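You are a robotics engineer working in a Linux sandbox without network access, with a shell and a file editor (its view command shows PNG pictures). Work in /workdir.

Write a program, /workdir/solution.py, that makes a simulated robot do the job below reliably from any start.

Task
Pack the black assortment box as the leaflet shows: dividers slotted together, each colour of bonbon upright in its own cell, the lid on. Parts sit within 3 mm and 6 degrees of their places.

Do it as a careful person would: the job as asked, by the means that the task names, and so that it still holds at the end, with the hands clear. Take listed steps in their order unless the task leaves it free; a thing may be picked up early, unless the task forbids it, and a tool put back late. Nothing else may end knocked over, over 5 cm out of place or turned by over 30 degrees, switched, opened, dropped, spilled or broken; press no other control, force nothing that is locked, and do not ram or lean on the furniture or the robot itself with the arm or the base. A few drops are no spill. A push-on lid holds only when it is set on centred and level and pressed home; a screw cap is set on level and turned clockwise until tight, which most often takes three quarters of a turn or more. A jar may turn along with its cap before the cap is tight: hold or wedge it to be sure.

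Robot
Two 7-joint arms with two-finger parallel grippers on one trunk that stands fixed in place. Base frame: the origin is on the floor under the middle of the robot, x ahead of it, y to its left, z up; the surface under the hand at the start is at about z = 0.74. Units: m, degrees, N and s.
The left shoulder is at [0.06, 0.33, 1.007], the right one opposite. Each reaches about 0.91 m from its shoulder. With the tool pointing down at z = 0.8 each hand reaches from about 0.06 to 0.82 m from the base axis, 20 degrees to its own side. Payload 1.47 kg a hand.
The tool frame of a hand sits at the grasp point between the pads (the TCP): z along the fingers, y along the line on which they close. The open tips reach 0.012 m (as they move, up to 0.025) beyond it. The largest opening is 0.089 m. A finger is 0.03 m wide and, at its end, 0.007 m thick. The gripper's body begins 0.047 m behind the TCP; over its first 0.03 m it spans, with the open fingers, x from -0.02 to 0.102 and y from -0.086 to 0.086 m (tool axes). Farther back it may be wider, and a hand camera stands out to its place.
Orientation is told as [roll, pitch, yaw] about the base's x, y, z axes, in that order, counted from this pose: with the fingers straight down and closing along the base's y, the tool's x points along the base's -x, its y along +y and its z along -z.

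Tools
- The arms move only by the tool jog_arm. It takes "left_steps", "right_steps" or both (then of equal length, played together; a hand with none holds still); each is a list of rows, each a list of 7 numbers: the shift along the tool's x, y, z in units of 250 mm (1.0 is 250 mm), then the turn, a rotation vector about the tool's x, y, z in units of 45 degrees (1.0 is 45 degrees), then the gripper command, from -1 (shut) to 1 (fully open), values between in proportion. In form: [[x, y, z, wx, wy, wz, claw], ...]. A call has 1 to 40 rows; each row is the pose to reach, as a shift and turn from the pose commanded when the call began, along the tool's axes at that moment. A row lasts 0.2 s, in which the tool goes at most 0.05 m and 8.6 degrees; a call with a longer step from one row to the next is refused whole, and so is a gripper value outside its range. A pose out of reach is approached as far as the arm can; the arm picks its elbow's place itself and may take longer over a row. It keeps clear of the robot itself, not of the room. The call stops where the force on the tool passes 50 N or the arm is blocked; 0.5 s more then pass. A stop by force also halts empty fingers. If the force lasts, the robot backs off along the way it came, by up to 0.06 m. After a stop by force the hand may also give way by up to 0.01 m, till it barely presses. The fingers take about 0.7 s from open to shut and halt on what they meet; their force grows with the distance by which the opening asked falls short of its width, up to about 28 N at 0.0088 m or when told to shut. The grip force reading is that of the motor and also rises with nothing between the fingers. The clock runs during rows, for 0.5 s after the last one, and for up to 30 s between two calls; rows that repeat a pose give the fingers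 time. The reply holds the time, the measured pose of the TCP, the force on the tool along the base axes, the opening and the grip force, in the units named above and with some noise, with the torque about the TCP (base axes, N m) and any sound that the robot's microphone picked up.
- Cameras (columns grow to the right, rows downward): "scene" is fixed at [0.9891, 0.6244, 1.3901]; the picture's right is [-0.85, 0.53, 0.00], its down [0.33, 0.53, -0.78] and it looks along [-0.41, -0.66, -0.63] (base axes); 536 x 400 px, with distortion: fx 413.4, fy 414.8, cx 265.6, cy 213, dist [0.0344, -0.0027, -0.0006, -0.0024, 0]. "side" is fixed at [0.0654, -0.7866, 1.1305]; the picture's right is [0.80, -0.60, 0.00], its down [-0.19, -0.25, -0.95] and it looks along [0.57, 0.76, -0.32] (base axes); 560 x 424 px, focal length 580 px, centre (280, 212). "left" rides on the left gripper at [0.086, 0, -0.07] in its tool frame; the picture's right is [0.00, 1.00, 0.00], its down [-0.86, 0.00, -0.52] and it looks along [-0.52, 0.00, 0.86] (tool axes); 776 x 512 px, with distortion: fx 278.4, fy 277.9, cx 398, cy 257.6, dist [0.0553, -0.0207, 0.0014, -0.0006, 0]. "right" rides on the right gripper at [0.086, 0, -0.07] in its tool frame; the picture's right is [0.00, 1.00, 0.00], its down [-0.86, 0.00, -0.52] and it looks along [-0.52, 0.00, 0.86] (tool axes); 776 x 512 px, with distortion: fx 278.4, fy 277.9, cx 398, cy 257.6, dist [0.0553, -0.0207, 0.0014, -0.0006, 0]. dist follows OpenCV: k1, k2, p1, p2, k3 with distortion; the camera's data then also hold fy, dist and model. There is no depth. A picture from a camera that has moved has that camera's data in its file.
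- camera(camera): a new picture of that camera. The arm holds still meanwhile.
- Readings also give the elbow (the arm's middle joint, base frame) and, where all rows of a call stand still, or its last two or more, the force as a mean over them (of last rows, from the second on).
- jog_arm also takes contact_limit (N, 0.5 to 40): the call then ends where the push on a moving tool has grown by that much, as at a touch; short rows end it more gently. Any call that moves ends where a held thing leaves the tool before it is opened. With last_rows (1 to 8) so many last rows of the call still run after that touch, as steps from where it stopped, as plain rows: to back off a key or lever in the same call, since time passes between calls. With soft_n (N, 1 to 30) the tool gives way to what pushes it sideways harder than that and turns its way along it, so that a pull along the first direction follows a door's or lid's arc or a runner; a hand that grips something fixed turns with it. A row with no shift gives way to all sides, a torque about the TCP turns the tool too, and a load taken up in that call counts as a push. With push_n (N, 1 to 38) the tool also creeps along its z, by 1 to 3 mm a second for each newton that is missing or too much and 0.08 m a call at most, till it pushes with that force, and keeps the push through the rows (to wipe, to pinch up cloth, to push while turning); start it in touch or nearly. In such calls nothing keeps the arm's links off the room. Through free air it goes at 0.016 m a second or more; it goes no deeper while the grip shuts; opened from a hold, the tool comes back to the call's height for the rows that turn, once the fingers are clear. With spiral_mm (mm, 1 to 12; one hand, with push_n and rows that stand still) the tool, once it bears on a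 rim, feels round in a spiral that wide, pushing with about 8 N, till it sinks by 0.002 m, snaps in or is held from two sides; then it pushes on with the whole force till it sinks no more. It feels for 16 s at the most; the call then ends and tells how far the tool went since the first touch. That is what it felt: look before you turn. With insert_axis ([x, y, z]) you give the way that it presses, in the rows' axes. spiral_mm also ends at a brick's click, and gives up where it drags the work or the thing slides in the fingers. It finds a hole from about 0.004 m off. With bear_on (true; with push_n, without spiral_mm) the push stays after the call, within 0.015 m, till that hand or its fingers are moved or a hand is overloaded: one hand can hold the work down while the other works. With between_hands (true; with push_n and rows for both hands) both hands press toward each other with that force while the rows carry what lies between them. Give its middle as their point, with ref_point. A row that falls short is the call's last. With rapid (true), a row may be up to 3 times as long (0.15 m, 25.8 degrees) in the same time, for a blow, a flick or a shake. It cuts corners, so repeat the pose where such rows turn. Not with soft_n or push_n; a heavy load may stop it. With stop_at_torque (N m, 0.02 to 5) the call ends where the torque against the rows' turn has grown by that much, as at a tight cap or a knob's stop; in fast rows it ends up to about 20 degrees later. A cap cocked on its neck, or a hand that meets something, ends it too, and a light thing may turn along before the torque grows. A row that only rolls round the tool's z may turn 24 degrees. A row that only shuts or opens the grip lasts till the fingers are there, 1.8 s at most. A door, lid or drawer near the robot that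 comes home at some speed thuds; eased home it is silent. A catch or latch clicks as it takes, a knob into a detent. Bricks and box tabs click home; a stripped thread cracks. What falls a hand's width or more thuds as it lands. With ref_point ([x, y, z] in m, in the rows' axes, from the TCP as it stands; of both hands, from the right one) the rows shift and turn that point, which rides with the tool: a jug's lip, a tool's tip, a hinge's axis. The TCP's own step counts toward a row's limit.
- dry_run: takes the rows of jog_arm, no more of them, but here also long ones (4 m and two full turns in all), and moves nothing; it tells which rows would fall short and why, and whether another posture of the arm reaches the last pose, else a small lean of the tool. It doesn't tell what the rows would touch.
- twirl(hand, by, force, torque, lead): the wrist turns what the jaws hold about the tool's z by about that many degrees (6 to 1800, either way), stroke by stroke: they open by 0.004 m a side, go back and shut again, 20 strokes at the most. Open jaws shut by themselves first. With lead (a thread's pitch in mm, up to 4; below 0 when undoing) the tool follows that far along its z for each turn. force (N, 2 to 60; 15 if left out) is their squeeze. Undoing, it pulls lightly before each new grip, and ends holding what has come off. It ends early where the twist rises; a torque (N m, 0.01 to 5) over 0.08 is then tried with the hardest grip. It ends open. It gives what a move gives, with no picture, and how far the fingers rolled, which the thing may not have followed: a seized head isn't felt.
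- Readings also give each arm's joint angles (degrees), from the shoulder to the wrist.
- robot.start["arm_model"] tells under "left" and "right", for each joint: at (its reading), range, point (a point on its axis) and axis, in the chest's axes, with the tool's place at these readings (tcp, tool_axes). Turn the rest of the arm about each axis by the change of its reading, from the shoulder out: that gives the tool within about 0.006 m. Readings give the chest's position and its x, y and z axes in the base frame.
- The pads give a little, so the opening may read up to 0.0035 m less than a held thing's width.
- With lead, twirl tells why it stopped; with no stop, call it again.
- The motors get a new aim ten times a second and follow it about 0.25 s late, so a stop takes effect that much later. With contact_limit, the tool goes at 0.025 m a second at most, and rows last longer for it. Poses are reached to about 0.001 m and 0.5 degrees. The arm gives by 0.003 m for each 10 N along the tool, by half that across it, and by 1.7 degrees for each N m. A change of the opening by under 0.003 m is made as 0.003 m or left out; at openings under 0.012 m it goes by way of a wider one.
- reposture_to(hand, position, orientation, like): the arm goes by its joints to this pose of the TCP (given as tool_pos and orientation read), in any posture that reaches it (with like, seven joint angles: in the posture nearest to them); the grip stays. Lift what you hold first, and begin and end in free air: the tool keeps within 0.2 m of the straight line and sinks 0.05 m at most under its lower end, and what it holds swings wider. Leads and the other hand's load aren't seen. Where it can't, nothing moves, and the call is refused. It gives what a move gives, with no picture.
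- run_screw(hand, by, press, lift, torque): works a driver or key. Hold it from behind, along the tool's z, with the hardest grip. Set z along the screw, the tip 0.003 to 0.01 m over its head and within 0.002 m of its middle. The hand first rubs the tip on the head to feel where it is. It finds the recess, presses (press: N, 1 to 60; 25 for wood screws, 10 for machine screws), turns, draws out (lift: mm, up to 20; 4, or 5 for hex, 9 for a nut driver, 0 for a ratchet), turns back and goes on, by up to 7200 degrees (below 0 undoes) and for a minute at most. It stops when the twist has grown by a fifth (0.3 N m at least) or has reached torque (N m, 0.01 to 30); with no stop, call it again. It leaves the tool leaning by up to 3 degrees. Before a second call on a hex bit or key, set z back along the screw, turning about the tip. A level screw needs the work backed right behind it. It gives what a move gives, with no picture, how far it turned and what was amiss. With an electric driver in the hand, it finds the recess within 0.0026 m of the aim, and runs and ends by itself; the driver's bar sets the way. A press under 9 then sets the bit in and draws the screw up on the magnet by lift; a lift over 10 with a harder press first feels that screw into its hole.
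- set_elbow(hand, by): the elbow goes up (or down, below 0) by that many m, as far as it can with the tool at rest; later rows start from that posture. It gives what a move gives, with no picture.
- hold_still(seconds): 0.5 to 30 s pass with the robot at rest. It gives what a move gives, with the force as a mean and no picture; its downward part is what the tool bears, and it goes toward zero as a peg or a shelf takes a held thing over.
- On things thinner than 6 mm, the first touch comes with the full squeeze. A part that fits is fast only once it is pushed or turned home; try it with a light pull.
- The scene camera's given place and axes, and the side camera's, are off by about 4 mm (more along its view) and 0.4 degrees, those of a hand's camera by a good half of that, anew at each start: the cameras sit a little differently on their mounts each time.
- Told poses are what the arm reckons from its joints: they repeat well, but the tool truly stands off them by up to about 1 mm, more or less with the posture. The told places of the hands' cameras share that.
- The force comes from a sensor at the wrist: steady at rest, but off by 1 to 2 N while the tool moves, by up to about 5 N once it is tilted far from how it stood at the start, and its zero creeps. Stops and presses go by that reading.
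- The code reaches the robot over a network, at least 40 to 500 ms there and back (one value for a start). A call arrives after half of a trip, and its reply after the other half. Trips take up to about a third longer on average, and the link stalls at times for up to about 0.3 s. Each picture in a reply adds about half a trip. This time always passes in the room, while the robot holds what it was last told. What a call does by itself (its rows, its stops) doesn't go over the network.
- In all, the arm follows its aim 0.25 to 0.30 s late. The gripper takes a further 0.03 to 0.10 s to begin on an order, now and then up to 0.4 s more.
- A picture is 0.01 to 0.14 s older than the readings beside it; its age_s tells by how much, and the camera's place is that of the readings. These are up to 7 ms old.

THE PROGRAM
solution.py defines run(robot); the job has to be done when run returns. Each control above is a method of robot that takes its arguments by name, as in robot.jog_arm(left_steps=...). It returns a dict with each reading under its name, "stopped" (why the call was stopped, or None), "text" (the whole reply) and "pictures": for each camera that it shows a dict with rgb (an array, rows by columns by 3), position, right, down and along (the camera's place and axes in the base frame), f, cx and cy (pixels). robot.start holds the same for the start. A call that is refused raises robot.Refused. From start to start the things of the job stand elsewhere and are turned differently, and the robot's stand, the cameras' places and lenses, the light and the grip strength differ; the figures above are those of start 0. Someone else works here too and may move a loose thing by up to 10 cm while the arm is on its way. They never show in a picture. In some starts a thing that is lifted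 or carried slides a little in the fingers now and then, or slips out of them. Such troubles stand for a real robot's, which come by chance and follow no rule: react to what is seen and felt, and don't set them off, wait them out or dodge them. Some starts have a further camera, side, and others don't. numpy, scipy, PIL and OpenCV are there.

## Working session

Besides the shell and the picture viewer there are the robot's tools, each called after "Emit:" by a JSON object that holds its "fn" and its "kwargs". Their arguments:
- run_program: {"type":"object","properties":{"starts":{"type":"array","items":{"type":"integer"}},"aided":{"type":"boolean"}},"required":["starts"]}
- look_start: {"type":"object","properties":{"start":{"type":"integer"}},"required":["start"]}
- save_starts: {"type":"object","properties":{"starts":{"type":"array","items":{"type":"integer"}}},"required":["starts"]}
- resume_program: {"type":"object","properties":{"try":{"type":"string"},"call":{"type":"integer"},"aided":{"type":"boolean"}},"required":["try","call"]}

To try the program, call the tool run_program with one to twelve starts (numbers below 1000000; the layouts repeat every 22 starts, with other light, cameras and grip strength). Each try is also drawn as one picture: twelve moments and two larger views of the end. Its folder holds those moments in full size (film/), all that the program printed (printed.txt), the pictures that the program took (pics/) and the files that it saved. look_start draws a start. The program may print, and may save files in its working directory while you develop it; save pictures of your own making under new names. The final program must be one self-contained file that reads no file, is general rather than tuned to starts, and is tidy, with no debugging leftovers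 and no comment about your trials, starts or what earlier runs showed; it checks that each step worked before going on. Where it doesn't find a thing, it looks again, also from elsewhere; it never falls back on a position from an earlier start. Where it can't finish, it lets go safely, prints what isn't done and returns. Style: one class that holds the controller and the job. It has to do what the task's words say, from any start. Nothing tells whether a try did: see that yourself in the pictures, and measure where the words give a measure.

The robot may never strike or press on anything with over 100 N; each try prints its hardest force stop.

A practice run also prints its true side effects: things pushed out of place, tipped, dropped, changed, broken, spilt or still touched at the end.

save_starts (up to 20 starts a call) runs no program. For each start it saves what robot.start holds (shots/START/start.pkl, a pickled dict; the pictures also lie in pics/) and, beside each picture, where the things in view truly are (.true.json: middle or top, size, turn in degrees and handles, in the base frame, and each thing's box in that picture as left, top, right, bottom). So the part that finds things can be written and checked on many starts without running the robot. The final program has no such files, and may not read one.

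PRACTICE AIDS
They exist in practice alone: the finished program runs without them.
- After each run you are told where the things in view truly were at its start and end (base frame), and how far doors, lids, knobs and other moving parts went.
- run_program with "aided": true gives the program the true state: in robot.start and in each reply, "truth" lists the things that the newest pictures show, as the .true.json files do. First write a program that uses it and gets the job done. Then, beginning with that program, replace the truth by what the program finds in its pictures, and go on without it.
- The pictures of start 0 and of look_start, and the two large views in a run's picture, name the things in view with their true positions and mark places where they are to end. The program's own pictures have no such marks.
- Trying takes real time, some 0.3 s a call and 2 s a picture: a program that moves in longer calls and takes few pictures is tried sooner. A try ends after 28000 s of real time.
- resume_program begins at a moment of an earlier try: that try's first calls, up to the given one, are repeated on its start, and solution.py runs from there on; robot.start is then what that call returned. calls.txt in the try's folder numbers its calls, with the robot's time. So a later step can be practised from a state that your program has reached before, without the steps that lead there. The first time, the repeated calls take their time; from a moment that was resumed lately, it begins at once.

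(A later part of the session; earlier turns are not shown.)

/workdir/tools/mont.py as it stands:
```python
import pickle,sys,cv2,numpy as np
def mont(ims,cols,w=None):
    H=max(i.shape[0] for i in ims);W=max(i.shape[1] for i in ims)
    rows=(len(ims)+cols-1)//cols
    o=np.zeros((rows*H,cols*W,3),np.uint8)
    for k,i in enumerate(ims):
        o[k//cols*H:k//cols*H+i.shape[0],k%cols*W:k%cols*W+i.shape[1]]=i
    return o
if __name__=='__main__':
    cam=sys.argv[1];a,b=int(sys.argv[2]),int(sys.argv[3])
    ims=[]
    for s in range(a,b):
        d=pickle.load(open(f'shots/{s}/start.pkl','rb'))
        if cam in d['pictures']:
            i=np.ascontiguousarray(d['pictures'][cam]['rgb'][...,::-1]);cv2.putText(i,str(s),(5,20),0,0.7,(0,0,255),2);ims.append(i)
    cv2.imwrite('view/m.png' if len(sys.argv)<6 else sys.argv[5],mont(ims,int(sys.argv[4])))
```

```bash
cd /workdir && sed -n 1,400p src/control.py
```

```text
# The leaflet: each part with its seat in the frame of the box, whose x runs to the right and y to the back.

CELLS = {name: frame((column * PITCH, row * PITCH, FLOOR + DOME_HEIGHT))
         for row, names in [(0.5, ('cherry', 'lime', 'lemon')), (-0.5, ('coconut', 'apricot', 'espresso'))]
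         for column, name in zip((-1, 0, 1), names)}
STEPS = [('long divider', frame(FLOOR * Z)),
         *(('short divider', frame((side * PITCH / 2, 0, FLOOR)) @ turn(Z, 90)) for side in (-1, 1)),
         *CELLS.items(),
         ('lid', frame(LID_SEAT * Z))]


# The robot

HANDS = {'left': 1, 'right': -1}
DOWN = turn(Y, 180)
ARM, WRIST_BACK, WRIST_SIDE = 0.6488, 0.247, 0.076
EASY_JOINTS = [35, -20, -35, 125, -15, 70, 0]
TRAVEL_HEIGHT = TABLE + 0.064
HOVER = 0.05

# Rounds of places from which both hands look over the table: forward, sideways, height, yaw and tilt.
ROUNDS = [[(0.50, 0.26, 0.98, 0, 0), (0.54, 0.24, 0.98, 0, 26), (0.65, 0.33, 1.01, 0, 26)],
          [(0.42, 0.16, 0.95, 0, 10), (0.52, 0.14, 0.95, 0, 20), (0.60, 0.20, 0.97, 0, 26)],
          [(0.42, 0.42, 0.95, 0, 10), (0.52, 0.45, 0.95, 0, 20), (0.62, 0.42, 0.97, 0, 26)]]

BODY_POINTS = np.array([(x, s * y, z) for s in (-1, 0, 1) for x, y, z in [
    (-0.02, 0.07, -0.05), (0.02, 0.07, -0.05), (0.06, 0.03, -0.047), (0.102, 0.03, -0.047), (0.11, 0.03, -0.1),
    (-0.04, 0.04, -0.09), (-0.065, 0.04, -0.13), (0.05, 0.05, -0.15), (-0.05, 0.05, -0.22), (0.05, 0.05, -0.22)]])


def finger_points(gap):
    """Points on the outside of the fingers, in the tool frame."""
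    sections = [(0.012, 0, 0), (0.012, 0.007, 0), (0.0155, 0, 0.004), (0.0155, 0.007, 0.004),
                (0.016, 0.014, 0.02), (0.02, 0.028, 0.045)]
    return np.array([(s * x, t * (gap / 2 + y), tip_depth(gap) - z)
                     for x, y, z in sections for s in (-1, 0, 1) for t in (-1, 1)])


def pointing(place, yaw, tilt=0.0):
    """A tool pose: fingers down, turned by yaw, then tilted so that the camera's side rises."""
    return frame(place) @ turn(Z, yaw) @ turn(Y, tilt) @ DOWN


def raised(pose, by):
    return frame(by * Z) @ pose


def with_tips_at(tool, gap, height):
    """A tool pose, raised or lowered until the fingers' lowest point is at this height."""
    return raised(tool, height - apply(tool, finger_points(gap))[:, 2].min())


def posture(hand, tool):
    """The reach that is left at a tool pose, the wrist's twist there and the bearing of the arm."""
    arm = tool[:3, 3] - WRIST_BACK * tool[:3, 2] - (0.06, 0.33 * HANDS[hand], 1.007)
    x, y, z = arm @ tool[:3, :3]
    return Record(spare=ARM - np.hypot(z, np.hypot(x, y) - WRIST_SIDE), twist=bearing((x, y)), bearing=bearing(arm))


def nearer_hand(place):
    return 'left' if place[1] > -0.02 else 'right'


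def shortfall(value, wanted):
    """0 where a value is as large as wanted, 1 where it is zero, and steeply more below that."""
    return max(0.0, 1 - value / wanted) ** 2 + 100 * max(0.0, -value / wanted)


# Grips. Each has the tool's pose in the thing's frame, the openings to come with and to ask for, and
# the width that is then held. A thing held in a makeshift grip can't go into the box just so.

def grip_at(tips, wide, tight, width, cost, hands=tuple(HANDS), makeshift=False):
    return Record(pose=tips @ frame(-tip_depth(width) * Z), wide=wide, tight=tight, width=width,
                  cost=cost, hands=hands, makeshift=makeshift)


def lid_grips():
    """The bow, across its width or else from end to end."""
    return [grip_at(pointing((0, 0, LID_TOP + 0.003 + lift), yaw, tilt), wide, 0.0, width, cost + tilt / 30)
            for yaws, wide, width, cost in [((0, 180), 0.042, 0.018, 0), ((90, 270), 0.075, 0.052, 0.5)]
            for yaw in yaws for tilt in range(0, 45, 4) for lift in [0.012 * np.sin(np.radians(tilt))]]


def face_grips(name):
    """A divider's upper half; a short one beside its middle, where the long one will cross it."""
    offsets = (-0.0195, 0.0195) if name == 'short divider' else (0.0,)
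    return [grip_at(pointing((x, 0, HIGH - 0.011 + 0.008 * np.sin(np.radians(abs(tilt)))), yaw, tilt),
                    0.02, 0.0, THICK, abs(tilt) / 30 + 0.5 * (x * (90 - yaw) < 0))
            for x in offsets for yaw in (0, 180) for tilt in (-12, -6, 0, 6, 12, 18)]


def edge_grips(divider):
    """A lying divider, lightly by its long edges, so that the other hand can get at its top."""
    down = -np.sign(divider.pose[2, 1]) * Y
    offsets = (0.018, 0.03) if divider.name == 'short divider' else (0.037, 0.05)
    return [grip_at(frame(way * x * X + THICK / 2 * down + HIGH / 2 * Z, np.c_[np.cross(side * Z, down), side * Z, down]),
                    0.028, 0.019, HIGH, 0.0, (hand,), True)
            for hand, side in HANDS.items() for x in offsets for way in (-1, 1)]


def bonbon_grips(bonbon):
    """Gently round the middle; a toppled one from as far as may be to its top, so that the wrist can right it."""
    def round_middle(tool, cost, makeshift):
        return grip_at(tool @ frame(0.003 * Z), 0.044, 0.025, 2 * DOME, cost, makeshift=makeshift)

    if lean(bonbon.pose) < 38:
        return [round_middle(pointing((0, 0, 0), yaw, tilt), abs(tilt) / 30, False)
                for yaw in range(0, 360, 15) for tilt in (-16, -8, 0, 8, 16, 24)]
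    place, top = bonbon.pose[:3, 3], bearing(bonbon.pose[:, 2])
    return [round_middle(inv(bonbon.pose) @ pointing(place, top + yaw, tilt), np.sqrt(abs(tilt - best) / 6), True)
            for yaw, best in [(0, 50), (180, -20)] for tilt in range(-20, 51, 7)]


def grips_for(thing):
    if thing.name in DIVIDERS:
        return face_grips(thing.name) if lean(thing.pose) < 42 else edge_grips(thing)
    return lid_grips() if thing.name == 'lid' else bonbon_grips(thing)


class Packer:
    """Drives the robot through the leaflet's steps."""

    def __init__(self, robot):
        self.robot = robot
        self.readings, self.tool = {}, {}
        self.read(robot.start)
        self.aim = dict(self.tool)
        self.gap = dict.fromkeys(HANDS, OPEN)
        self.mount = dict.fromkeys(HANDS, CAMERA)
        self.told = {hand: inv(self.tool[hand]) @ told_camera(robot.start['pictures'][hand]) for hand in HANDS}
        self.box = self.to_tall = self.to_low = None
        self.sightings, self.last_seen, self.bad_grips = [], {}, []
        self.loads, self.done = {}, []

    # Moving

    def read(self, reply):
        self.readings.update(reply)
        for hand in HANDS:
            axes = Rotation.from_euler('xyz', self.readings[hand + '_orientation'], degrees=True).as_matrix()
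            self.tool[hand] = frame(self.readings[hand + '_tool_pos'], axes) @ DOWN

    def path(self, hand, goal, step=0.045, start=None):
        """Poses on the straight way to a goal, turning the way that the wrist allows."""
        start = self.aim[hand] if start is None else start
        yaw = wrap(bearing(goal[:, 1]) - bearing(start[:, 1]))
        if abs(yaw) > 5 or apart(start, goal) > 0.15:
            now, then = posture(hand, start), posture(hand, goal)
            twist = HANDS[hand] * self.readings[hand + '_joint angles'][6]
            expected = then.twist - twist + wrap(then.bearing - now.bearing)
            yaw = expected + wrap(yaw - expected)
        rest = Rotation.from_matrix((inv(start) @ turn(Z, -yaw) @ goal)[:3, :3]).as_rotvec(degrees=True)
        count = int(max(apart(start, goal) / step, (abs(yaw) + norm(rest)) / 8)) + 1
        return [frame(start[:3, 3] + share * (goal - start)[:3, 3],
                      (turn(Z, share * yaw) @ start @ turn(unit(rest), share * norm(rest)))[:3, :3])
                for share in np.arange(1, count + 1) / count]

    def jog(self, paths, **options):
        """Plays a list of poses for each hand named; False if the arm was stopped or fell short.

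        Rows count from the pose last commanded. That pose is kept in self.aim and drawn toward
        the measured one, which averages out the joints' friction.
        """
        count, before = max(map(len, paths.values())), dict(self.aim)
        for first in range(0, count, 40):
            steps = {}
            for hand, poses in paths.items():
                part = (poses + poses[-1:] * count)[first:min(first + 40, count)]
                steps[hand + '_steps'] = [
                    [*map(float, move[:3, 3] / 0.25),
                     *map(float, Rotation.from_matrix(move[:3, :3]).as_rotvec(degrees=True) / 45),
                     float(2 * self.gap[hand] / OPEN - 1)] for move in inv(self.aim[hand]) @ part]
                self.aim[hand] = part[-1]
            self.read(self.robot.jog_arm(**steps, **options))
            if self.readings['stopped'] or any(apart(self.aim[hand], self.tool[hand]) > 0.02 for hand in paths):
                break
        arrived = not self.readings['stopped']
        for hand in paths:
            error = inv(self.aim[hand]) @ self.tool[hand]
            twist = Rotation.from_matrix(error[:3, :3]).as_rotvec(degrees=True)
            touching = norm(self.readings[hand + '_wrist_force']) > 2.5 and norm(error[:3, 3]) < 0.012
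            if self.readings['stopped'] or (not touching and (norm(error[:3, 3]) > 0.003 or norm(twist) > 1.5)):
                self.aim[hand], arrived = self.tool[hand], False
            elif not touching and apart(before[hand], self.aim[hand]) > 0.002:
                self.aim[hand] = self.aim[hand] @ frame(0.3 * error[:3, 3]) @ turn(twist, 0.3)
        return arrived

    def move(self, hand, goal, step=0.045, **options):
        return self.jog({hand: self.path(hand, goal, step)}, **options)

    def settle(self, hand, goal, tolerance):
        """Takes out what the joints' friction left of the way to a goal; False if the hand can't get there."""
        for _ in range(4):
            error = (goal - self.tool[hand])[:3, 3]
            if (abs(error) < tolerance).all() or self.readings['stopped']:
                break
            self.move(hand, frame(0.6 * error) @ self.aim[hand] if norm(error) < 0.0015 else goal, contact_limit=5)
        return apart(goal, self.tool[hand]) < 0.0025

    def set_gap(self, hand, gap):
        self.gap[hand] = gap
        self.jog({hand: [self.aim[hand]]})

    def glide(self, hand, goal):
        """Goes up, over everything on the table and round the leaflet, and down to a pose."""
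        hanging = 0.0 if hand not in self.loads else 0.04 if self.loads[hand].name == 'lid' else 0.012

        def above(pose):
            lowest = apply(pose, np.r_[finger_points(self.gap[hand]), BODY_POINTS])[:, 2].min()
            return raised(pose, max(0.0, TRAVEL_HEIGHT + hanging - lowest))

        def leeway(pose):
            return min(self.room(pose), posture(hand, pose).spare)

        start = self.aim[hand]
        if norm((goal - start)[:2, 3]) < 0.02 and goal[:3, 0] @ start[:3, 0] > 0.97:
            arrived = self.move(hand, goal, 0.02)
        else:
            poses = [above(pose) for pose in self.path(hand, above(goal), 0.04, above(start))]
            bow = np.sin(np.pi * np.arange(1, len(poses) + 1) / len(poses))
            for back in np.arange(0, 0.16, 0.02):
                detour = [frame(-back * share * X) @ pose for share, pose in zip(bow, poses)]
                if min(map(leeway, detour)) >= min(0.015, leeway(poses[0]), leeway(poses[-1])) - 0.002:
                    break
            way = self.path(hand, above(start), 0.016) + [above(start)] + detour + detour[-1:]
            way += self.path(hand, goal, 0.02, way[-1])
            arrived = self.jog({hand: [frame((a + (b - a) * k / count)[:3, 3], b[:3, :3])
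                                       for a, b in zip([start] + way, way)
                                       for count in [int(apart(a, b) / 0.047) + 1] for k in range(1, count + 1)]})
        return arrived or (not self.readings['stopped'] and apart(goal, self.tool[hand]) < 0.03 and self.move(hand, goal, 0.02))

    def travel(self, hand, goal):
        """Glides to a pose; where the arm falls short, it tries once more from an easy posture."""
        if self.glide(hand, goal):
            return True
        if self.readings['stopped']:
            return False
        self.rest(hand)
        return self.glide(hand, goal)

    def twist_of(self, hand):
        return abs(np.subtract(self.readings[hand + '_joint angles'], EASY_JOINTS))

    def unwind(self, hand, place):
        """Brings an arm that has got twisted, or has fallen short of a place, there in its easy posture."""
        if self.twist_of(hand).max() > 55 or norm(self.tool[hand][:3, 3] - place) > 0.03:
            if self.tool[hand][2, 3] < 0.9:
                self.move(hand, raised(self.tool[hand], 0.1))
            with suppress(self.robot.Refused):
                self.read(self.robot.reposture_to(hand=hand, position=list(place), orientation=[0, 0, 180], like=EASY_JOINTS))
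            self.aim[hand] = self.tool[hand]

    def rest(self, hand):
        home = (0.38, 0.46 * HANDS[hand], 0.98)
        if apart(self.tool[hand], frame(home)) > 0.03:
            self.glide(hand, pointing(home, 180))
        self.unwind(hand, home)

    def park(self, but=None):
        """Rests the hands; one that is needed next only if its shoulder has got twisted."""
        for hand in HANDS:
            if hand != but or self.twist_of(hand)[:3].max() > 75:
                self.rest(hand)

    # Looking

    def look(self, hand):
        picture = self.robot.camera(camera=hand)['pictures'][hand]
        self.tool[hand] = told_camera(picture) @ inv(self.told[hand])
        return make_view(picture, self.tool[hand], self.mount[hand], self.readings[hand + '_finger_gap'])

    def look_down(self, hand, place, height):
        """A view from straight over a place on the table, with the hand held as is easiest."""
        def cost(tool):
            return self.strain(hand, tool) + abs(lean(tool) - 165) / 40 - 0.2 * tool[:3, 0] @ self.aim[hand][:3, 0]

        eye = np.array((*place[:2], TABLE + height))
        tools = [pointing((0, 0, 0), yaw, tilt) for yaw in range(0, 360, 30) for tilt in (5, 15, 25)]
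        self.park(but=hand)
        self.travel(hand, min((frame(eye - apply(tool, CAMERA[:3, 3])) @ tool for tool in tools), key=cost))
        return self.look(hand)

    def survey(self, stations):
        """The views of both hands from a round of places."""
        views = {hand: [] for hand in HANDS}
        for x, y, z, yaw, tilt in stations:
            self.jog({hand: self.path(hand, pointing((x, side * y, z), 180 + side * yaw, tilt))
                      for hand, side in HANDS.items()})
            for hand, side in HANDS.items():
                if tilt == 0:
                    self.unwind(hand, (x, side * y, z))
                views[hand].append(self.look(hand))
        return views

    def get_bearings(self):
        """Calibrates the hand cameras, finds the box and the parts, and maps what is in the way."""
        views = []
        first = {hand: make_view(self.robot.start['pictures'][hand], self.tool[hand], CAMERA, OPEN) for hand in HANDS}
        for stations in ROUNDS:
            for hand, seen in self.survey(stations).items():
                if stations is ROUNDS[0]:
                    seen.insert(0, first[hand])
                    self.mount[hand] = fit_mount(seen)
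                views += [changed(view, camera=view.tool @ self.mount[hand]) for view in seen]
            if self.find_box(views):
                break
        else:
            raise RuntimeError('the box was not found')

        grid, bare = table_grid(MAP_CELL), bare_table(views)
        big = ~bare & ~within(self.box, (0.11, 0.075), grid) & (grid[..., 0] > 0.55)
        self.to_tall = distance_map(big & (distance_map(distance_map(~big) > 0.075) < 0.105))
        for view in views:
            self.notice(view)
        for thing in self.obstacles():
            if thing.name in FLAVOURS:
                bare |= norm(grid[..., :2] - thing.pose[:2, 3], axis=2) < 0.028
        self.to_low = distance_map(~bare)

    def find_box(self, views):
        boxes = good((box for view in views for box in find_boxes(view)), 0, 0)
        if boxes:
            self.box = frame((*boxes[0].pose[:2, 3], TABLE)) @ turn(Z, bearing(boxes[0].pose[:, 0]) % 180 - 180)
        return bool(boxes)

    def refit_box(self, view):
        """The box as this hand sees it from where it stands, or else as it was last seen."""
        box = fit_thing('box', self.box, [view], (2.5, 2.5, 0.8, 0, 0, 0.8), (7, 4, 2, 2))
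        if box.share < 0.33 or box.count < 30:
            return Record(pose=self.box, seen=False)
        if box.count >= 100:
            self.box = frame((*box.pose[:2, 3], TABLE), box.pose[:3, :3])
        return Record(pose=box.pose, seen=True)

    def is_table(self, points):
        return read_map(self.to_tall, points) > 0

    def is_open_table(self, points):
        return self.is_table(points) & ~within(self.box, BOX_OUTSIDE, points)

    def notice(self, view):
        """Notes the loose things that a view shows, and returns them."""
        things = [thing for thing in find_dividers(view) + find_lids(view) + find_bonbons(view, self.is_open_table)
                  if self.is_open_table(thing.pose[:3, 3])]
        for thing in things:
            same = self.sightings_of(thing)
            thing.range = apart(view.camera, thing.pose)
            nearest = min([thing] + same, key=lambda seen: seen.range - 0.05 * (seen is thing))
            self.forget(*same)
            self.sightings.append(changed(nearest, votes=thing.share ** 3 + sum(old.votes for old in same)))
        return things

    def remember(self, thing):
        """Notes a thing that has been studied closely, so that no mere glance overrules it."""
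        self.forget(*self.sightings_of(thing))
        self.sightings.append(changed(thing, range=0.0, votes=20.0))

    def sightings_of(self, thing):
        return [seen for seen in self.sightings if seen.name == thing.name and apart(seen.pose, thing.pose) < 0.022]

    def forget(self, *things):
        self.sightings = [seen for seen in self.sightings if all(seen is not thing for thing in things)]

    def obstacles(self):
        """The box, what is in it, and the loose things that were seen clearly."""
        return ([Record(name='box', pose=self.box)] + [Record(name=name, pose=self.box @ seat) for name, seat in self.done]
                + [seen for seen in self.sightings if seen.votes > 0.5])

    def search(self, name, place):
        """Looks from two sides for a thing that has fallen, or has been moved, near a place."""
        views = [self.look_down(nearer_hand(place), place + (shift, shift, 0), 0.23) for shift in (-0.035, 0.035)]
        if not self.refit_box(views[1]).seen:
            self.find_box(views)
        self.go_through(name, views)

    def go_through(self, name, views):
        """Notes what views of one hand show, and a thing of this name that a fall has made hard to know."""
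        known = self.obstacles()
        for view in views:
            self.notice(view)
        if name in DIVIDERS:
            for divider in find_fallen(name, views, [thing for thing in known if thing.name in DIVIDERS], self.is_table):
                heights = [seen.pose[2, 3] - divider.pose[2, 3] for seen in self.sightings_of(divider) if seen.hidden]
                if lean(divider.pose) > 10 or not any(abs(height) < 0.003 for height in heights):
                    self.remember(divider)
        elif name in FLAVOURS:
            # On its head any bonbon shows only its brown cup, and passes for a further espresso.
            for seen in self.obstacles():
                if seen.name == 'espresso' != name and all(apart(seen.pose, old.pose) > 0.02 for old in known):
                    seen.name, seen.votes = name, 0.7

    def search_box(self, name):
        """Looks for a bonbon that has fallen on the dividers or into a cell; from a cell it is lifted out."""
        for _ in range(4):
            view = self.look_down(nearer_hand(self.box[:3, 3]), self.box[:3, 3], 0.2)
            box, height = self.refit_box(view).pose, FLOOR + HIGH + DOME_HEIGHT
            for bonbon in find_bonbons(view, lambda points: within(box, BOX_OUTSIDE, points), height):
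                if bonbon.name == name and bonbon.pose[2, 3] > TABLE + height - 0.008:
```

```bash
cd /workdir && sed -n 401,900p src/control.py
```

```text
                    return self.remember(bonbon)
            seat = find_filled(name, [box @ CELLS[other] for other in CELLS if other not in dict(self.done)], view)
            if seat is None or self.lift_out(name, seat):
                return None

    def locate(self, name):
        """The surest sighting of a thing; without one, looks where it was last and then all over the table."""
        def surest(votes):
            return max((seen for seen in self.sightings if seen.name == name and seen.votes > votes),
                       key=lambda seen: seen.votes, default=None)

        if not surest(0.6) and name in self.last_seen and name in FLAVOURS:
            self.search_box(name)
        if not surest(0.6) and name in self.last_seen:
            self.search(name, self.last_seen[name])
        for stations, votes in zip(ROUNDS, (0.6, 0.6, 0.0)):
            if not surest(votes):
                self.park()
                for views in self.survey(stations).values():
                    self.go_through(name, views)
        if not surest(0.0):
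            raise RuntimeError(f'the {name} was not found')
        self.last_seen[name] = surest(0.0).pose[:3, 3]
        return surest(0.0)

    # Planning

    def room(self, tool):
        """How far the hand is from the leaflet, which leans back, and from other big things."""
        points = apply(tool, BODY_POINTS)
        return read_map(self.to_tall, points - 0.3 * (points[:, 2:] - TABLE) * X).min() - MAP_CELL

    def strain(self, hand, tool):
        """The cost of a tool pose for an arm: reach, twist and room."""
        low, high = posture(hand, tool), posture(hand, tool @ frame(-HOVER * Z))
        return (3 * shortfall(min(low.spare, high.spare) - 0.003, 0.025) + 2 * shortfall(165 - abs(low.twist), 70)
                + 4 * shortfall(self.room(tool) - 0.002, 0.04) - 1.5 * min(low.spare, 0.15)
                + shortfall(apply(tool, BODY_POINTS)[:, 2].min() - TABLE - 0.03, 0.025))

    def crowding(self, thing, grip):
        """The cost of the hand coming near other things in a grip, or of trying a failed grip again."""
        tool = thing.pose @ grip.pose
        fingers, body = apply(tool, finger_points(grip.wide)), apply(tool, BODY_POINTS)
        others = [other for other in self.obstacles() if other.name != thing.name or apart(other.pose, thing.pose) > 0.022]
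        nearest = min(distance_to(other, np.r_[fingers, body]).min() for other in others)
        low = np.maximum(read_map(self.to_low, fingers), fingers[:, 2] - TABLE - 0.014)
        return (5 * (1 - min(nearest, 0.016) / 0.016) ** 2 + 4 * (1 - low / 0.014).clip(0).mean()
                + 2 * shortfall(fingers[:, 2].min() - TABLE + 0.004, 0.01)
                + (np.degrees(tool[2, 1]) / 5) ** 2 * (thing.name in FLAVOURS)
                + 3 * sum(apart(tool, bad) < 0.008 and abs(tool[:3, 1] @ bad[:3, 1]) > 0.9 for bad in self.bad_grips))

    def plan(self, thing, grips, places):
        """The cheapest hand, grip and place in the box for a thing."""
        plans = [Record(name=thing.name, hand=hand, grip=grip, cost=cost + self.strain(hand, thing.pose @ grip.pose))
                 for grip in grips for cost in [grip.cost + self.crowding(thing, grip)] for hand in grip.hands]
        best = None
        for plan in sorted(plans, key=lambda plan: plan.cost):
            if best and plan.cost > best.cost + 0.3:
                break
            if not plan.grip.makeshift:
                cost, plan.place = min(((self.strain(plan.hand, self.box @ place @ plan.grip.pose), place)
                                        for place in places), key=lambda pair: pair[0])
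                plan.cost += cost
            best = plan if not best or plan.cost < best.cost else best
        return best

    # Taking and letting go

    def fetch(self, name, places):
        """Finds a thing and gets it into a hand so that it can go to one of the places."""
        for _ in range(12):
            thing = self.locate(name)
            plan = self.plan(thing, grips_for(thing), places)
            if plan.cost > 40:
                self.forget(thing)
                continue
            self.park(but=plan.hand)
            load = self.take(thing, plan)
            if load and load.grip.makeshift:
                load = self.hand_over(load, places) if name in DIVIDERS else None
                if not load:
                    self.start_afresh(name, plan.hand)
            if load:
                return load
        raise RuntimeError(f'the {name} could not be gripped')

    def take(self, thing, plan, in_sight=1.0):
        """Studies a thing from above and again with the fingers round it, then grips it. Returns the load."""
        hand, grip = plan.hand, plan.grip
        self.gap[hand] = grip.wide
        if not self.travel(hand, thing.pose @ grip.pose @ frame(-HOVER * Z)):
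            self.bad_grips.append(thing.pose @ grip.pose)
            return None
        view = self.look(hand)
        seen = self.confirm(thing, view, in_sight)
        if not seen:
            return None
        if self.crowding(seen, grip) > self.crowding(thing, grip) + 2:
            self.remember(seen)
            return None
        goal = seen.pose @ grip.pose @ frame(-0.005 * (grip.width == HIGH) * Z)
        near = self.path(hand, goal @ frame(-0.032 * Z), 0.01)
        reached = self.jog({hand: near + self.path(hand, goal, 0.005, near[-1])}, contact_limit=4)
        seen = self.study(seen, [view, self.look(hand)], grip)
        if seen.share < 0.55 * in_sight:
            self.forget(*self.sightings_of(thing))
        elif not lean_alike(seen.pose, thing.pose):
            self.remember(seen)
        elif reached and self.close_on(hand, seen.pose @ grip.pose, grip):
            self.forget(*self.sightings_of(seen))
            self.loads[hand] = changed(plan, held=self.squared(inv(self.tool[hand]) @ seen.pose, grip))
            return self.loads[hand]
        else:
            self.remember(seen)
            self.bad_grips.append(seen.pose @ grip.pose)
        self.let_go(hand, grip.wide)
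        return None

    def confirm(self, thing, view, in_sight):
        """The thing as a close view shows it, if it is still where it was thought to be."""
        near = [other for other in self.notice(view) if other.name == thing.name and apart(other.pose, thing.pose) < 0.015]
        seen = refine(thing, [view], (8, 5, 3, 2))
        if thing.name in FLAVOURS:
            seen = near[0] if near else best_stance(seen, [view])
            known = near or lean(seen.pose) > 100 or has_its_colour(seen, view)
            if known and seen.share > 0.55 and apart(seen.pose, thing.pose) < 0.015:
                return shifted(thing, seen)
        elif seen.share > 0.65 * in_sight and seen.doubt[0] < 0.0015 and apart(seen.pose, thing.pose) < 0.012:
            return seen
        self.forget(*self.sightings_of(thing))
        if near:
            self.remember(near[0])
        return None

    @staticmethod
    def study(thing, views, grip):
        """The thing as two close views show it; a bonbon keeps its axes unless it leans otherwise than thought."""
        if thing.name in FLAVOURS:
            seen = best_stance(thing, views)
            return shifted(thing, seen) if lean_alike(seen.pose, thing.pose) else seen
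        seen = refine(thing, views)
        seen.share = max(seen.share, refine(seen, views[-1:]).share)
        return right_way_up(seen, views) if grip.width == HIGH else seen

    def close_on(self, hand, goal, grip):
        """Centres the fingers and closes them; True if they then hold the thing's width."""
        if grip.width == HIGH:
            self.settle(hand, goal @ frame(-0.004 * Z), 0.001)
            self.move(hand, goal @ frame(0.002 * Z), 0.0008, contact_limit=1.5)
        elif not self.settle(hand, goal, 0.001):
            return False
        self.set_gap(hand, grip.tight)
        return self.holding(hand, grip)

    def holding(self, hand, grip):
        gap = self.readings[hand + '_finger_gap']
        return max(grip.tight + 0.0008, grip.width - 0.004) < gap < grip.width + 0.003

    @staticmethod
    def squared(held, grip):
        """A pose in the hand once the fingers have centred the thing and squared it up."""
        meant = inv(grip.pose)
        change = Rotation.from_matrix(held[:3, :3] @ meant[:3, :3].T).as_rotvec(degrees=True)
        return frame((held[0, 3], meant[1, 3], held[2, 3]), (turn(Y, change[1]) @ meant)[:3, :3])

    def hand_over(self, load, places):
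        """Passes a divider that is held by its edges to the other hand, which takes it by its faces."""
        giver, side = load.hand, HANDS[load.hand]
        taker = next(hand for hand in HANDS if hand != giver)
        self.move(giver, self.aim[giver] @ frame(-0.012 * Z), 0.004)
        meeting = frame((0.46, 0.015 * side, TABLE + 0.12)) @ turn(X, -45 * side) @ pointing((0, 0, 0), 180)
        if not self.holding(giver, load.grip) or not self.travel(giver, meeting) or not self.holding(giver, load.grip):
            return None
        thing = Record(name=load.name, pose=self.tool[giver] @ load.held, hidden=0.0)
        grips = [changed(grip, hands=(taker,)) for grip in face_grips(load.name) for tool in [thing.pose @ grip.pose]
                 if tool[0, 0] > 0.98 and abs(tool[0, 3] - meeting[0, 3]) > 0.03]
        passed = self.take(thing, self.plan(thing, grips, places), in_sight=0.55)
        self.forget(*self.sightings_of(thing))
        if passed:
            self.let_go(giver, 0.034)
        self.rest(giver if passed else taker)
        return passed

    def let_go(self, hand, gap):
        self.loads.pop(hand, None)
        self.set_gap(hand, gap)
        self.move(hand, self.aim[hand] @ frame(-0.045 * Z), 0.015)

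    def set_down(self, load):
        """Puts a held thing on a free spot of the table: upright, or on its side where the wrist can't right it."""
        def cost(tool):
            angle = lean(tool @ load.held)
            return self.strain(hand, tool) + (angle if angle < 40 else 48 + abs(angle - 90)) / 8 - lean(tool) / 100

        hand, spots = load.hand, table_grid(0.02).reshape(-1, 3)
        free = np.min([read_map(self.to_low, spots)] + [distance_to(thing, spots) for thing in self.obstacles()], 0)
        spot = spots[np.argmax(free.clip(0, 0.09) - 0.15 * norm(spots - (0.48, self.tool[hand][1, 3], TABLE), axis=1))]
        origin = spot + 0.016 * (load.name in FLAVOURS) * Z
        tools = [pointing((0, 0, 0), yaw, tilt) for yaw in range(0, 360, 30) for tilt in range(-20, 55, 5)]
        goal = min((frame(origin - (tool @ load.held)[:3, 3]) @ tool for tool in tools), key=cost)
        if self.travel(hand, raised(goal, 0.015)):
            self.move(hand, raised(goal, -0.006), 0.0015, contact_limit=2)

    def empty(self, hand):
        """Sets down what a hand still holds and opens it."""
        load = self.loads.get(hand)
        if load and self.holding(hand, load.grip):
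            self.set_down(load)
        if load:
            self.let_go(hand, load.grip.wide)

    def start_afresh(self, name, hand):
        """After a slip or a failed try: frees the hand and looks for the thing where it was last."""
        self.empty(hand)
        self.last_seen[name] = self.tool[hand][:3, 3]
        self.search(name, self.last_seen[name])

    # Putting things into the box

    def carry(self, load, height):
        """Brings a load over its place and sees how it lies in the hand. Returns the box's pose, or None."""
        hand = load.hand
        if not self.travel(hand, self.over(self.box, load, height)) or not self.holding(hand, load.grip):
            return None
        view = self.look(hand)
        if load.name not in FLAVOURS:
            slack = (3, 2, 2, 2, 2, 1) if load.name == 'lid' else (3, 0.3, 0.7, 0, 0, 0.3)
            held = fit_thing(load.name, load.held, [changed(view, camera=self.mount[hand])], slack, (12, 6, 3, 2))
            load.held = held.pose if held.share > 0.6 else load.held
        box = self.refit_box(view)
        return box.pose if box.seen or load.name == 'lid' else None

    @staticmethod
    def over(box, load, height):
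        """The tool pose that holds a load at this height over its place."""
        return raised(box @ load.place, height) @ inv(load.held)

    def slide_home(self, load, shifts, force):
        """Lowers a divider or the lid into its seat, a little to one side wherever it meets the rim."""
        hand = load.hand
        for shift in shifts:
            box = self.carry(load, 0.034)
            if box is None:
                return False
            aim = frame((box @ load.place)[:3, :3] @ (*shift, 0) / 1000) @ box
            self.move(hand, self.over(aim, load, 0.021), 0.005)
            self.move(hand, self.over(aim, load, -0.005), 0.0015, contact_limit=3)
            if (self.tool[hand] - self.over(aim, load, 0))[2, 3] < 0.012:
                self.move(hand, raised(self.aim[hand], -0.014), 0.002, contact_limit=force)
                if (self.tool[hand] - self.over(aim, load, 0))[2, 3] < 0.007:
                    self.let_go(hand, load.grip.width + 0.012)
                    return self.is_seated(load)
        return False

    def is_seated(self, load):
        """Whether the top of a divider or of the lid is where it belongs, seen from one side or else the other."""
        for aside in sorted(apply(self.box @ load.place, [-0.03 * Y, 0.03 * Y]), key=norm):
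            view = self.look_down(load.hand, aside, 0.2)
            if load.name == 'lid':
                seat, slack = self.box @ load.place, (2, 2, 3, 1, 2, 2)
            else:
                seat, slack = self.refit_box(view).pose @ load.place, (0.7, 0.7, 3, 0, 3, 1)
            seen = fit_thing(load.name, seat, [view], slack, hidden=HIGH)
            if seen.share > 0.65 and abs(seen.pose - seat)[:3, 3].max() < 0.004 and lean(seen.pose) < 5:
                return True
        return False

    def drop_in(self, load):
        """Lets a bonbon go with the finger tips just over the dividers, as no cell has room for them."""
        hand = load.hand
        box = self.carry(load, 0.036)
        if box is None:
            return False
        goal = with_tips_at(self.over(box, load, 0), load.grip.width, box[2, 3] + FLOOR + HIGH + 0.0018)
        self.move(hand, goal, 0.004, contact_limit=4)
        if not self.settle(hand, goal, (0.0005, 0.0005, 0.001)) or not self.holding(hand, load.grip):
            return False
        self.let_go(hand, 0.03)
        return self.centre(hand, load.name)

    def centre(self, hand, name):
        """Looks down into a bonbon's cell and pushes it to the middle; True once it is seen upright there."""
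        misses = 0
        for pushes in range(7):
            view = self.look_down(hand, (self.box @ CELLS[name])[:3, 3] - 0.012 * misses * X, 0.18)
            seat = self.refit_box(view).pose @ CELLS[name]
            offset = offset_in_cell(name, seat, view)
            if offset is None:
                misses += 1
            elif norm(offset) < (0.002 if pushes < 4 else 0.0026):
                return True
            else:
                hand = self.nudge(seat[:3, 3], offset)
            if misses == 3:
                break
        return False

    def straddle(self, place, way, gap):
        """Sets a hand's fingers along a way about a place in a cell, just over the dividers.

        Returns the hand, the pose meant for it and whether it got there.
        """
        tips = place[2] - DOME_HEIGHT + HIGH + 0.0012
        hand, tool = min(((hand, with_tips_at(pointing(place, bearing(way) + side), gap, tips))
                          for hand in HANDS for side in (-90, 90)), key=lambda pair: self.strain(*pair))
        self.park(but=hand)
        self.gap[hand] = gap
        there = self.travel(hand, raised(tool, 0.015)) and self.move(hand, tool, 0.003, contact_limit=3)
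        return hand, tool, there and self.settle(hand, tool, 0.0006)

    def nudge(self, middle, offset):
        """Pushes a bonbon back by its offset with one finger tip. Returns the hand used."""
        hand, _, there = self.straddle(middle + offset, offset, 0.026)
        if there:
            self.move(hand, frame(-offset - 0.0046 * unit(offset)) @ self.aim[hand], 0.001, contact_limit=3)
        self.move(hand, frame(0.02 * Z + 0.004 * unit(offset)) @ self.aim[hand], 0.005)
        return hand

    def lift_out(self, name, seat):
        """Takes a bonbon from a cell to the table; True if the fingers got hold of it.

        One finger pushes it to the wall and goes down behind it, the other stays over the low rim.
        """
        out = self.box[:3, 1] * np.sign((seat - self.box)[:3, 3] @ self.box[:3, 1])
        grip = grip_at(pointing((0, 0, 0.004), 0), 0.034, 0.024, 2 * DOME, 0)
        hand, tool, there = self.straddle(seat[:3, 3], out, grip.wide)
        if there:
            self.move(hand, frame(0.0115 * out) @ tool, 0.0015, contact_limit=3)
            tool = frame(0.0055 * out) @ tool
            self.move(hand, tool, 0.003)
            self.settle(hand, tool, 0.0006)
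            self.move(hand, raised(self.aim[hand], RIM - FLOOR - HIGH - 0.0004), 0.001, contact_limit=2)
            for gap in (grip.tight + 0.003, grip.tight):
                if self.readings[hand + '_finger_gap'] < self.gap[hand] + 0.0015:
                    self.set_gap(hand, gap)
        if not self.holding(hand, grip):
            self.let_go(hand, grip.wide)
            return False
        self.loads[hand] = Record(name=name, hand=hand, grip=grip, held=inv(grip.pose))
        self.start_afresh(name, hand)
        return True

    def check_cells(self):
        """One look at all the cells, and a closer one wherever it leaves a doubt."""
        view = self.look_down('left', self.box[:3, 3], 0.18)
        box = self.refit_box(view).pose
        for name, seat in CELLS.items():
            offset = offset_in_cell(name, box @ seat, view)
            if (offset is None or norm(offset) > 0.0022) and not self.centre('left', name):
                raise RuntimeError(f'the {name} no longer stands in the middle of its cell')

    def put(self, name, seat):
        """One step of the leaflet, tried afresh until the part is seen in its seat."""
        yaws = range(0, 360, 30 if name in FLAVOURS else 180)
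        for _ in range(6):
            load = self.fetch(name, [seat @ turn(Z, yaw) for yaw in yaws])
            if name in FLAVOURS:
                placed = self.drop_in(load)
            elif name in DIVIDERS:
                placed = self.slide_home(load, [(0, 0), (1.1, 0), (-1.1, 0), (2.4, 0), (-2.4, 0)], 6)
            else:
                placed = self.slide_home(load, [(0, 0), (1.5, 1.5), (-1.5, -1.5), (1.5, -1.5), (-1.5, 1.5)], 16)
            if placed:
                return
            self.start_afresh(name, load.hand)
        raise RuntimeError(f'the {name} would not go into its place')

    def pack(self):
        """Follows the leaflet; where a step can't be finished, lets go and tells what is left."""
        try:
            self.get_bearings()
            for name, seat in STEPS:
                if name == 'lid':
                    self.check_cells()
                self.put(name, seat)
                self.done.append((name, seat))
        except (RuntimeError, self.robot.Refused) as trouble:
            print(f'Stopped: {trouble}. Not done: ' + ', '.join(name for name, _ in STEPS[len(self.done):]) + '.')
        if self.to_tall is not None:
            for hand in HANDS:
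                self.empty(hand)
            self.park()


def run(robot):
    Packer(robot).pack()
```

```bash
cd /workdir && cat tools/devwrap.py; cat tools/ev.sh tools/lg.sh; cat tools/rv.py
```

```text
# ---- development logging ----
import pickle as _pk, traceback as _tb, copy as _cp, glob as _gl
_log = open('log.txt', 'w'); _S = Record(n=0, views=[], packer=None, cur=[], states={})
def L(*a): print(*a, file=_log, flush=True)
def _r(v, k=1, n=1): return '[' + ' '.join(f'{x * k:.{n}f}' for x in np.ravel(v)) + ']'
def _rv(T): return Rotation.from_matrix(T[:3, :3]).as_rotvec(degrees=True)
_SKIP = ('<module>', 'run', 'pack', 'put', 'w', 'jog', '_jog', '_look', '<genexpr>', '_plan', '_fit', 'glide', 'move', 'traced', 'fetch', '<listcomp>')
def _who(): return '/'.join(f.name for f in _tb.extract_stack()[:-2] if f.name not in _SKIP and 'solution' in f.filename)
def _truth(name, p):
    c = [t for t in _S.cur if name.split()[0] in t['name']]
    if not c: return ''
    t = min(c, key=lambda t: norm(np.array(t['centre']) - p))
    return f"TRUE {_r(t['centre'], 1e3, 0)} y{t['yaw']:.0f} t{t['tilt']}"
class _Robot:
    def __init__(s, r): s.r = r; s.start = r.start; s.Refused = r.Refused
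    def __getattr__(s, k):
        def w(**kw):
            try: o = getattr(s.r, k)(**kw)
            except s.Refused as e: L('!! REFUSED', k, e); raise
            _S.n += 1; _S.last = o
            if k == 'camera': _S.cur = o.get('truth') or []
            if k == 'reposture_to': L(f"{_S.n} !! REPOSTURE {kw['hand']} {o[kw['hand'] + '_joint angles']} {o['stopped']}")
            return o
        return w
_jog0, _look0, _plan0, _fit0, _run0 = Packer.jog, Packer.look, Packer.plan, fit_thing, run
def _jog(s, paths, **o):
    r = _jog0(s, paths, **o); R = s.readings
    for h, p in paths.items():
        e = s.tool[h][:3, 3] - p[-1][:3, 3]
        note = [l[:170] for l in R['text'].split('\n') if not l.startswith(('left_', 'right_', 't:', 'chest', 'left joints', 'right joints'))]
        if any('left the tool' in l or 'reach' in l or 'blocked' in l or 'heard' in l or 'sound' in l for l in note): note.insert(0, '!!')
        L(f"{_S.n} t{R['t']:.0f} {_who()} {h[0]} {_r(s.tool[h][:3, 3], 1e3)} e{_r(e, 1e3)}{norm(_rv(s.tool[h] @ inv(p[-1]))):.1f} F{_r(R[h + '_wrist_force'])} g{R[h + '_finger_gap'] * 1e3:.1f}/{R[h + '_grasp_force']} q{_r(np.array(R[h + '_joint angles'])[[0, 2, 6]], 1, 0)}", *note)
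    return r
def _look(s, h):
    v = _look0(s, h); p = _S.last['pictures'][h]
    _S.views.append(dict(n=_S.n, hand=h, who=_who(), pic={k: x for k, x in p.items() if k != 'rgb'}, tool=v.tool, mount=s.mount[h], gap=v.gap, truth=_S.cur, box=s.box))
    _S.packer = s; L(f'{_S.n} LOOK {_who()} {h[0]}')
    if h in s.loads:
        ld = s.loads[h]; P = s.tool[h] @ ld.held; c = apply(P, {'lid': 0.026}.get(ld.name, 0.011 if ld.name in DIVIDERS else 0.001) * Z)
        T = [t for t in _S.cur if ld.name.split()[0] in t['name']]
        if T: t = min(T, key=lambda t: norm(t['centre'] - c)); L(f"   HELD {ld.name} true-thought(tool) {_r((t['centre'] - c) @ s.tool[h][:3, :3], 1e3)} tilt {t['tilt']} vs {lean(P):.0f}")
    return v
def _plan(s, thing, *a, **k):
    p = _plan0(s, thing, *a, **k); t = thing.pose @ p.grip.pose
    L(f'   PLAN {thing.name} {_r(thing.pose[:3, 3], 1e3, 0)} lean {lean(thing.pose):.0f} {p.hand} yaw {wrap(bearing(t[:, 1]) - 90):.0f} tilt {np.degrees(np.arcsin(t[2, 0])):.0f} cost {p.cost:.2f} crowd {s.crowding(thing, p.grip):.2f} room {s.room(t):.3f} twist {posture(p.hand, t).twist:.0f} spare {posture(p.hand, t).spare:.3f}')
    return p
def _line(f, pose, w):
    d = inv(pose) @ f.pose
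    L(f'   FIT {w} {f.name} {_r(f.pose[:3, 3], 1e3)} y{bearing(f.pose[:, 0]):.1f} l{lean(f.pose):.1f} d{_r(f.pose[:3, 3] - pose[:3, 3], 1e3)}{_r(_rv(d))} {f.share:.2f}/{f.count}', _truth(f.name, f.pose[:3, 3]) if f.pose[2, 3] > .5 else '')
def _fit(name, pose, views, *a, **k):
    f = _fit0(name, pose, views, *a, **k); w = _who()
    if 'find_' not in w and 'best_stance' not in w and 'fit_in_cell' not in w: _line(f, pose, w.replace('/refine', '').split('/')[-1])
    return f
Packer.jog, Packer.look, Packer.plan, fit_thing = _jog, _look, _plan, _fit
_bs0, _fc0, _ff0 = best_stance, fit_in_cell, find_fallen
def best_stance(b, v): f = _bs0(b, v); _line(f, b.pose, 'stance'); return f
def fit_in_cell(n, seat, v):
    f = _fc0(n, seat, v); _line(f, seat, 'CELL'); return f
_oc0 = offset_in_cell
def offset_in_cell(n, seat, v):
    o = _oc0(n, seat, v)
    if o is None: L('   !! CELL none', n)
    return o
def find_fallen(*a):
    fs = _ff0(*a)
    for f in fs: _line(f, f.pose, 'fallen')
    return fs
def _trace(name):
    f = getattr(Packer, name)
    def traced(s, *a, **k):
        if name == 'put': _S.states[_S.n] = _cp.deepcopy({k: v for k, v in vars(s).items() if k not in ('robot', 'readings')}); L('== PUT', a[0], 'at call', _S.n)
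        elif name != 'take': L('   !!', name, *[x for x in a if isinstance(x, str)])
        r = f(s, *a, **k)
        if name == 'take' and not r: L('   !! take failed', a[0].name)
        return r
    setattr(Packer, name, traced)
for _n in ('put', 'take', 'search', 'nudge', 'hand_over', 'set_down', 'start_afresh', 'search_box', 'lift_out'): _trace(_n)
def dump():
    s = _S.packer; _S.states[_S.n] = {k: v for k, v in vars(s).items() if k not in ('robot', 'readings')}
    _pk.dump(dict(views=_S.views, mount=s.mount, to_tall=s.to_tall, to_low=s.to_low, sightings=s.sightings, states=_S.states), open('views.pkl', 'wb'))
def run(robot):
    try: _run0(_Robot(robot))
    except Exception: L('!!', _tb.format_exc()); print(_tb.format_exc()[-300:])
    dump()
def revive(robot, name, call):
    """A Packer as it was at a call where a put began (or at the end of that try)."""
    D = _pk.load(open(f'/workdir/runs/{name}/views.pkl', 'rb'))
    r = _Robot(robot); st = dict(r.hold_still(seconds=0.5)); st['pictures'] = {h: r.camera(camera=h)['pictures'][h] for h in HANDS}; r.start = st
    s = Packer(r); _S.packer = s
    if 'states' in D: vars(s).update({k: v for k, v in D['states'][call].items() if k not in ('aim', 'tool', 'gap', 'loads')})
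    else: s.mount = D['mount']; s.to_tall, s.to_low = D['to_tall'], D['to_low']; s.box = D['views'][-1]['box']
    for t in s.sightings: t.hidden = getattr(t, 'hidden', 0.008 * getattr(t, 'in_holder', 0))
    return s

def go_on(robot, name, call, upto=10, prepare=None):
    try:
        s = revive(robot, name, call)
        if prepare: prepare(s)
        for nm, seat in STEPS[len(s.done):upto]:
            s.put(nm, seat); s.done.append((nm, seat))
        s.park()
    except Exception: L('!!', _tb.format_exc()); print(_tb.format_exc()[-300:])
    dump()
#!/bin/sh
# notable lines of a run
/workdir/tools/lg.sh $1 "${2:-.}" | sed 's/go_on.//' | grep -E 'PLAN|!!|== PUT|fallen|stance|FIT study|FIT is_seated|CELL|close_on/set_gap' | cut -c1-165
#!/bin/sh
# compact log view: lg.sh run [awk-from-pattern]
awk -v p="${2:-.}" '$0~p{f=1} f' /workdir/runs/$1/log.txt | sed 's/the commanded pose.*//; s/stopped in row [0-9]* ([a-z]* hand): the force on the tool changed by as much as was asked/TOUCH/' | grep -v ' LOOK ' | grep -v 'park/rest' | cut -c1-${3:-190}
import sys,pickle,glob,os
sys.path.insert(0,'/workdir/tools')
exec(open('/workdir/src/vision.py').read()+open('/workdir/src/control.py').read())
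from mont import mont
np.set_printoptions(precision=4,suppress=True,linewidth=200)
def rundir(k): return glob.glob(f'/workdir/runs/{int(k):03d}_*')[0] if isinstance(k,int) else '/workdir/runs/'+k
def loadrun(k):
    d=rundir(k);D=pickle.load(open(d+'/views.pkl','rb'));D['dir']=d
    fs=[f for f in sorted(glob.glob(d+'/pics/*.png'),key=lambda f:int(os.path.basename(f).split('_')[0])) if not os.path.basename(f).startswith('000')]
    for m,f in zip(D['views'][::-1],fs[::-1]): m['file']=f
    return D
def getview(D,m):
    if isinstance(m,int): m=[v for v in D['views'] if v['n']==m][0]
    p=dict(m['pic']);p['rgb']=cv2.imread(m['file'])[...,::-1]
    v=make_view(p,m['tool'],D['mount'][m['hand']],m['gap']);v.meta=m;v.rgb=p['rgb'];v.mount=D['mount'][m['hand']];return v
def overlay(v,P,crop=None,sc=2,im=None,col=(0,255,0)):
    if im is None: im=cv2.resize(np.ascontiguousarray(v.rgb[...,::-1]),None,fx=sc,fy=sc,interpolation=cv2.INTER_CUBIC)
    for u,w in project(v,P): cv2.circle(im,(int(round((u+.5)*sc-.5)),int(round((w+.5)*sc-.5))),1,col,-1)
    return im if crop is None else im[crop[1]*sc:crop[3]*sc,crop[0]*sc:crop[2]*sc]
def mapimg(D):
    im=np.zeros(D['to_tall'].shape+(3,),np.uint8)+200;im[D['to_low']==0]=(120,120,120);im[D['to_tall']==0]=(0,0,160)
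    for s in D['sightings']:
        c=((s.pose[:2,3]-AREA[0])/MAP_CELL).round().astype(int);cv2.circle(im,(int(c[1]),int(c[0])),3,(0,160,0) if s.name in FLAVOURS else (200,0,0),-1)
    return np.ascontiguousarray(im[::-1,::-1])
```

Emit:
{"fn": "resume_program", "kwargs": {"try": "026_start17", "call": 52, "aided": true}}

```text
start 17: the program ran to its end; ended at 200 s after 70 calls; force stops 0; side effects: none; picture: runs/031_start17/film.png
truly, at the start (base frame, m): long divider middle [0.678, 0.231, 0.755], turned -111.0 degrees; short divider middle [0.603, 0.259, 0.755], turned -111.0 degrees; short divider middle [0.641, 0.245, 0.755], turned -111.0 degrees; lemon bonbon middle [0.49, -0.171, 0.753], turned 57.0 degrees; espresso bonbon middle [0.733, -0.066, 0.753], turned -43.0 degrees; cherry bonbon middle [0.592, -0.306, 0.761], turned 110.0 degrees; apricot bonbon middle [0.491, 0.014, 0.753], turned -74.0 degrees; coconut bonbon middle [0.438, -0.354, 0.753], turned 87.0 degrees; lime bonbon middle [0.745, -0.247, 0.753], turned -49.0 degrees; clear gift lid middle [0.878, 0.231, 0.766], turned 90.0 degrees; rose bonbon middle [0.602, -0.174, 0.761], turned -91.0 degrees; marble slab middle [0.633, -0.202, 0.744], turned -91.0 degrees; blueberry bonbon middle [0.663, -0.229, 0.761], turned -91.0 degrees; divider holder middle [0.641, 0.245, 0.746], turned -111.0 degrees; assortment box middle [0.653, 0.06, 0.751], turned -90.0 degrees
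truly, at the end (base frame, m): long divider middle [0.654, 0.06, 0.757], turned 90.0 degrees; short divider middle [0.654, 0.08, 0.757], turned -180.0 degrees; short divider middle [0.654, 0.038, 0.757], turned 180.0 degrees; lemon bonbon middle [0.49, -0.171, 0.753], turned 57.0 degrees; espresso bonbon middle [0.733, -0.066, 0.753], turned -43.0 degrees; cherry bonbon middle [0.677, 0.065, 0.76], turned 69.0 degrees; apricot bonbon middle [0.491, 0.014, 0.753], turned -74.0 degrees; coconut bonbon middle [0.438, -0.354, 0.753], turned 87.0 degrees; lime bonbon middle [0.745, -0.247, 0.753], turned -49.0 degrees; clear gift lid middle [0.878, 0.231, 0.766], turned 90.0 degrees; divider holder middle [0.64, 0.245, 0.746], turned -110.0 degrees; blueberry bonbon middle [0.663, -0.229, 0.761], turned -91.0 degrees; marble slab middle [0.633, -0.202, 0.744], turned -91.0 degrees; rose bonbon middle [0.602, -0.174, 0.761], turned -91.0 degrees; leaflet middle [0.897, -0.149, 0.873], turned -92.0 degrees; assortment box middle [0.654, 0.059, 0.751], turned -90.0 degrees
ion.py", line 1369, in put
    load = self.fetch(name, [seat @ turn(Z, yaw) for yaw in yaws])
  File "solution.py", line 1085, in fetch
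    thing = self.locate(name)
  File "solution.py", line 1035, in locate
    raise RuntimeError(f'the {name} was not found')
RuntimeError: the cherry was not found
```

Emit:
{"fn": "resume_program", "kwargs": {"try": "026_start20", "call": 54, "aided": true}}

```text
start 20: the program ran to its end; ended at 331 s after 115 calls; force stops 0; side effects: none; picture: runs/032_start20/film.png
truly, at the start (base frame, m): long divider middle [0.611, 0.249, 0.755], turned -75.0 degrees; short divider middle [0.533, 0.228, 0.755], turned -75.0 degrees; short divider middle [0.572, 0.238, 0.755], turned -75.0 degrees; lemon bonbon middle [0.386, -0.067, 0.753], turned 70.0 degrees; espresso bonbon middle [0.507, 0.071, 0.753], turned -145.0 degrees; cherry bonbon middle [0.412, 0.012, 0.753], turned -96.0 degrees; apricot bonbon middle [0.466, -0.236, 0.753], turned 167.0 degrees; coconut bonbon middle [0.656, -0.39, 0.753], turned 145.0 degrees; lime bonbon middle [0.679, -0.208, 0.753], turned -166.0 degrees; clear gift lid middle [0.757, 0.143, 0.766], turned -100.0 degrees; rose bonbon middle [0.552, -0.208, 0.761], turned -90.0 degrees; blueberry bonbon middle [0.614, -0.262, 0.761], turned -90.0 degrees; marble slab middle [0.583, -0.235, 0.744], turned -90.0 degrees; leaflet middle [0.83, -0.191, 0.873], turned -94.0 degrees; assortment box middle [0.603, 0.01, 0.751], turned -90.0 degrees; divider holder middle [0.572, 0.238, 0.746], turned -75.0 degrees
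truly, at the end (base frame, m): long divider middle [0.604, 0.009, 0.757], turned -90.0 degrees; short divider middle [0.604, -0.012, 0.757], turned 0.0 degrees; short divider middle [0.604, 0.029, 0.757], turned 0.0 degrees; lemon bonbon middle [0.386, -0.067, 0.753], turned 70.0 degrees; espresso bonbon middle [0.507, 0.071, 0.753], turned -145.0 degrees; cherry bonbon middle [0.63, -0.033, 0.759], turned 48.0 degrees; apricot bonbon middle [0.466, -0.236, 0.753], turned 167.0 degrees; coconut bonbon middle [0.656, -0.39, 0.753], turned 145.0 degrees; lime bonbon middle [0.679, -0.208, 0.753], turned -166.0 degrees; clear gift lid middle [0.757, 0.143, 0.766], turned -100.0 degrees; blueberry bonbon middle [0.614, -0.262, 0.761], turned -90.0 degrees; divider holder middle [0.572, 0.238, 0.746], turned -76.0 degrees; marble slab middle [0.583, -0.235, 0.744], turned -90.0 degrees; rose bonbon middle [0.552, -0.208, 0.761], turned -90.0 degrees; leaflet middle [0.83, -0.191, 0.873], turned -94.0 degrees; class mixing bowl middle [0.938, -0.56, 0.783], turned -90.0 degrees
ion.py", line 1369, in put
    load = self.fetch(name, [seat @ turn(Z, yaw) for yaw in yaws])
  File "solution.py", line 1085, in fetch
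    thing = self.locate(name)
  File "solution.py", line 1035, in locate
    raise RuntimeError(f'the {name} was not found')
RuntimeError: the cherry was not found
```

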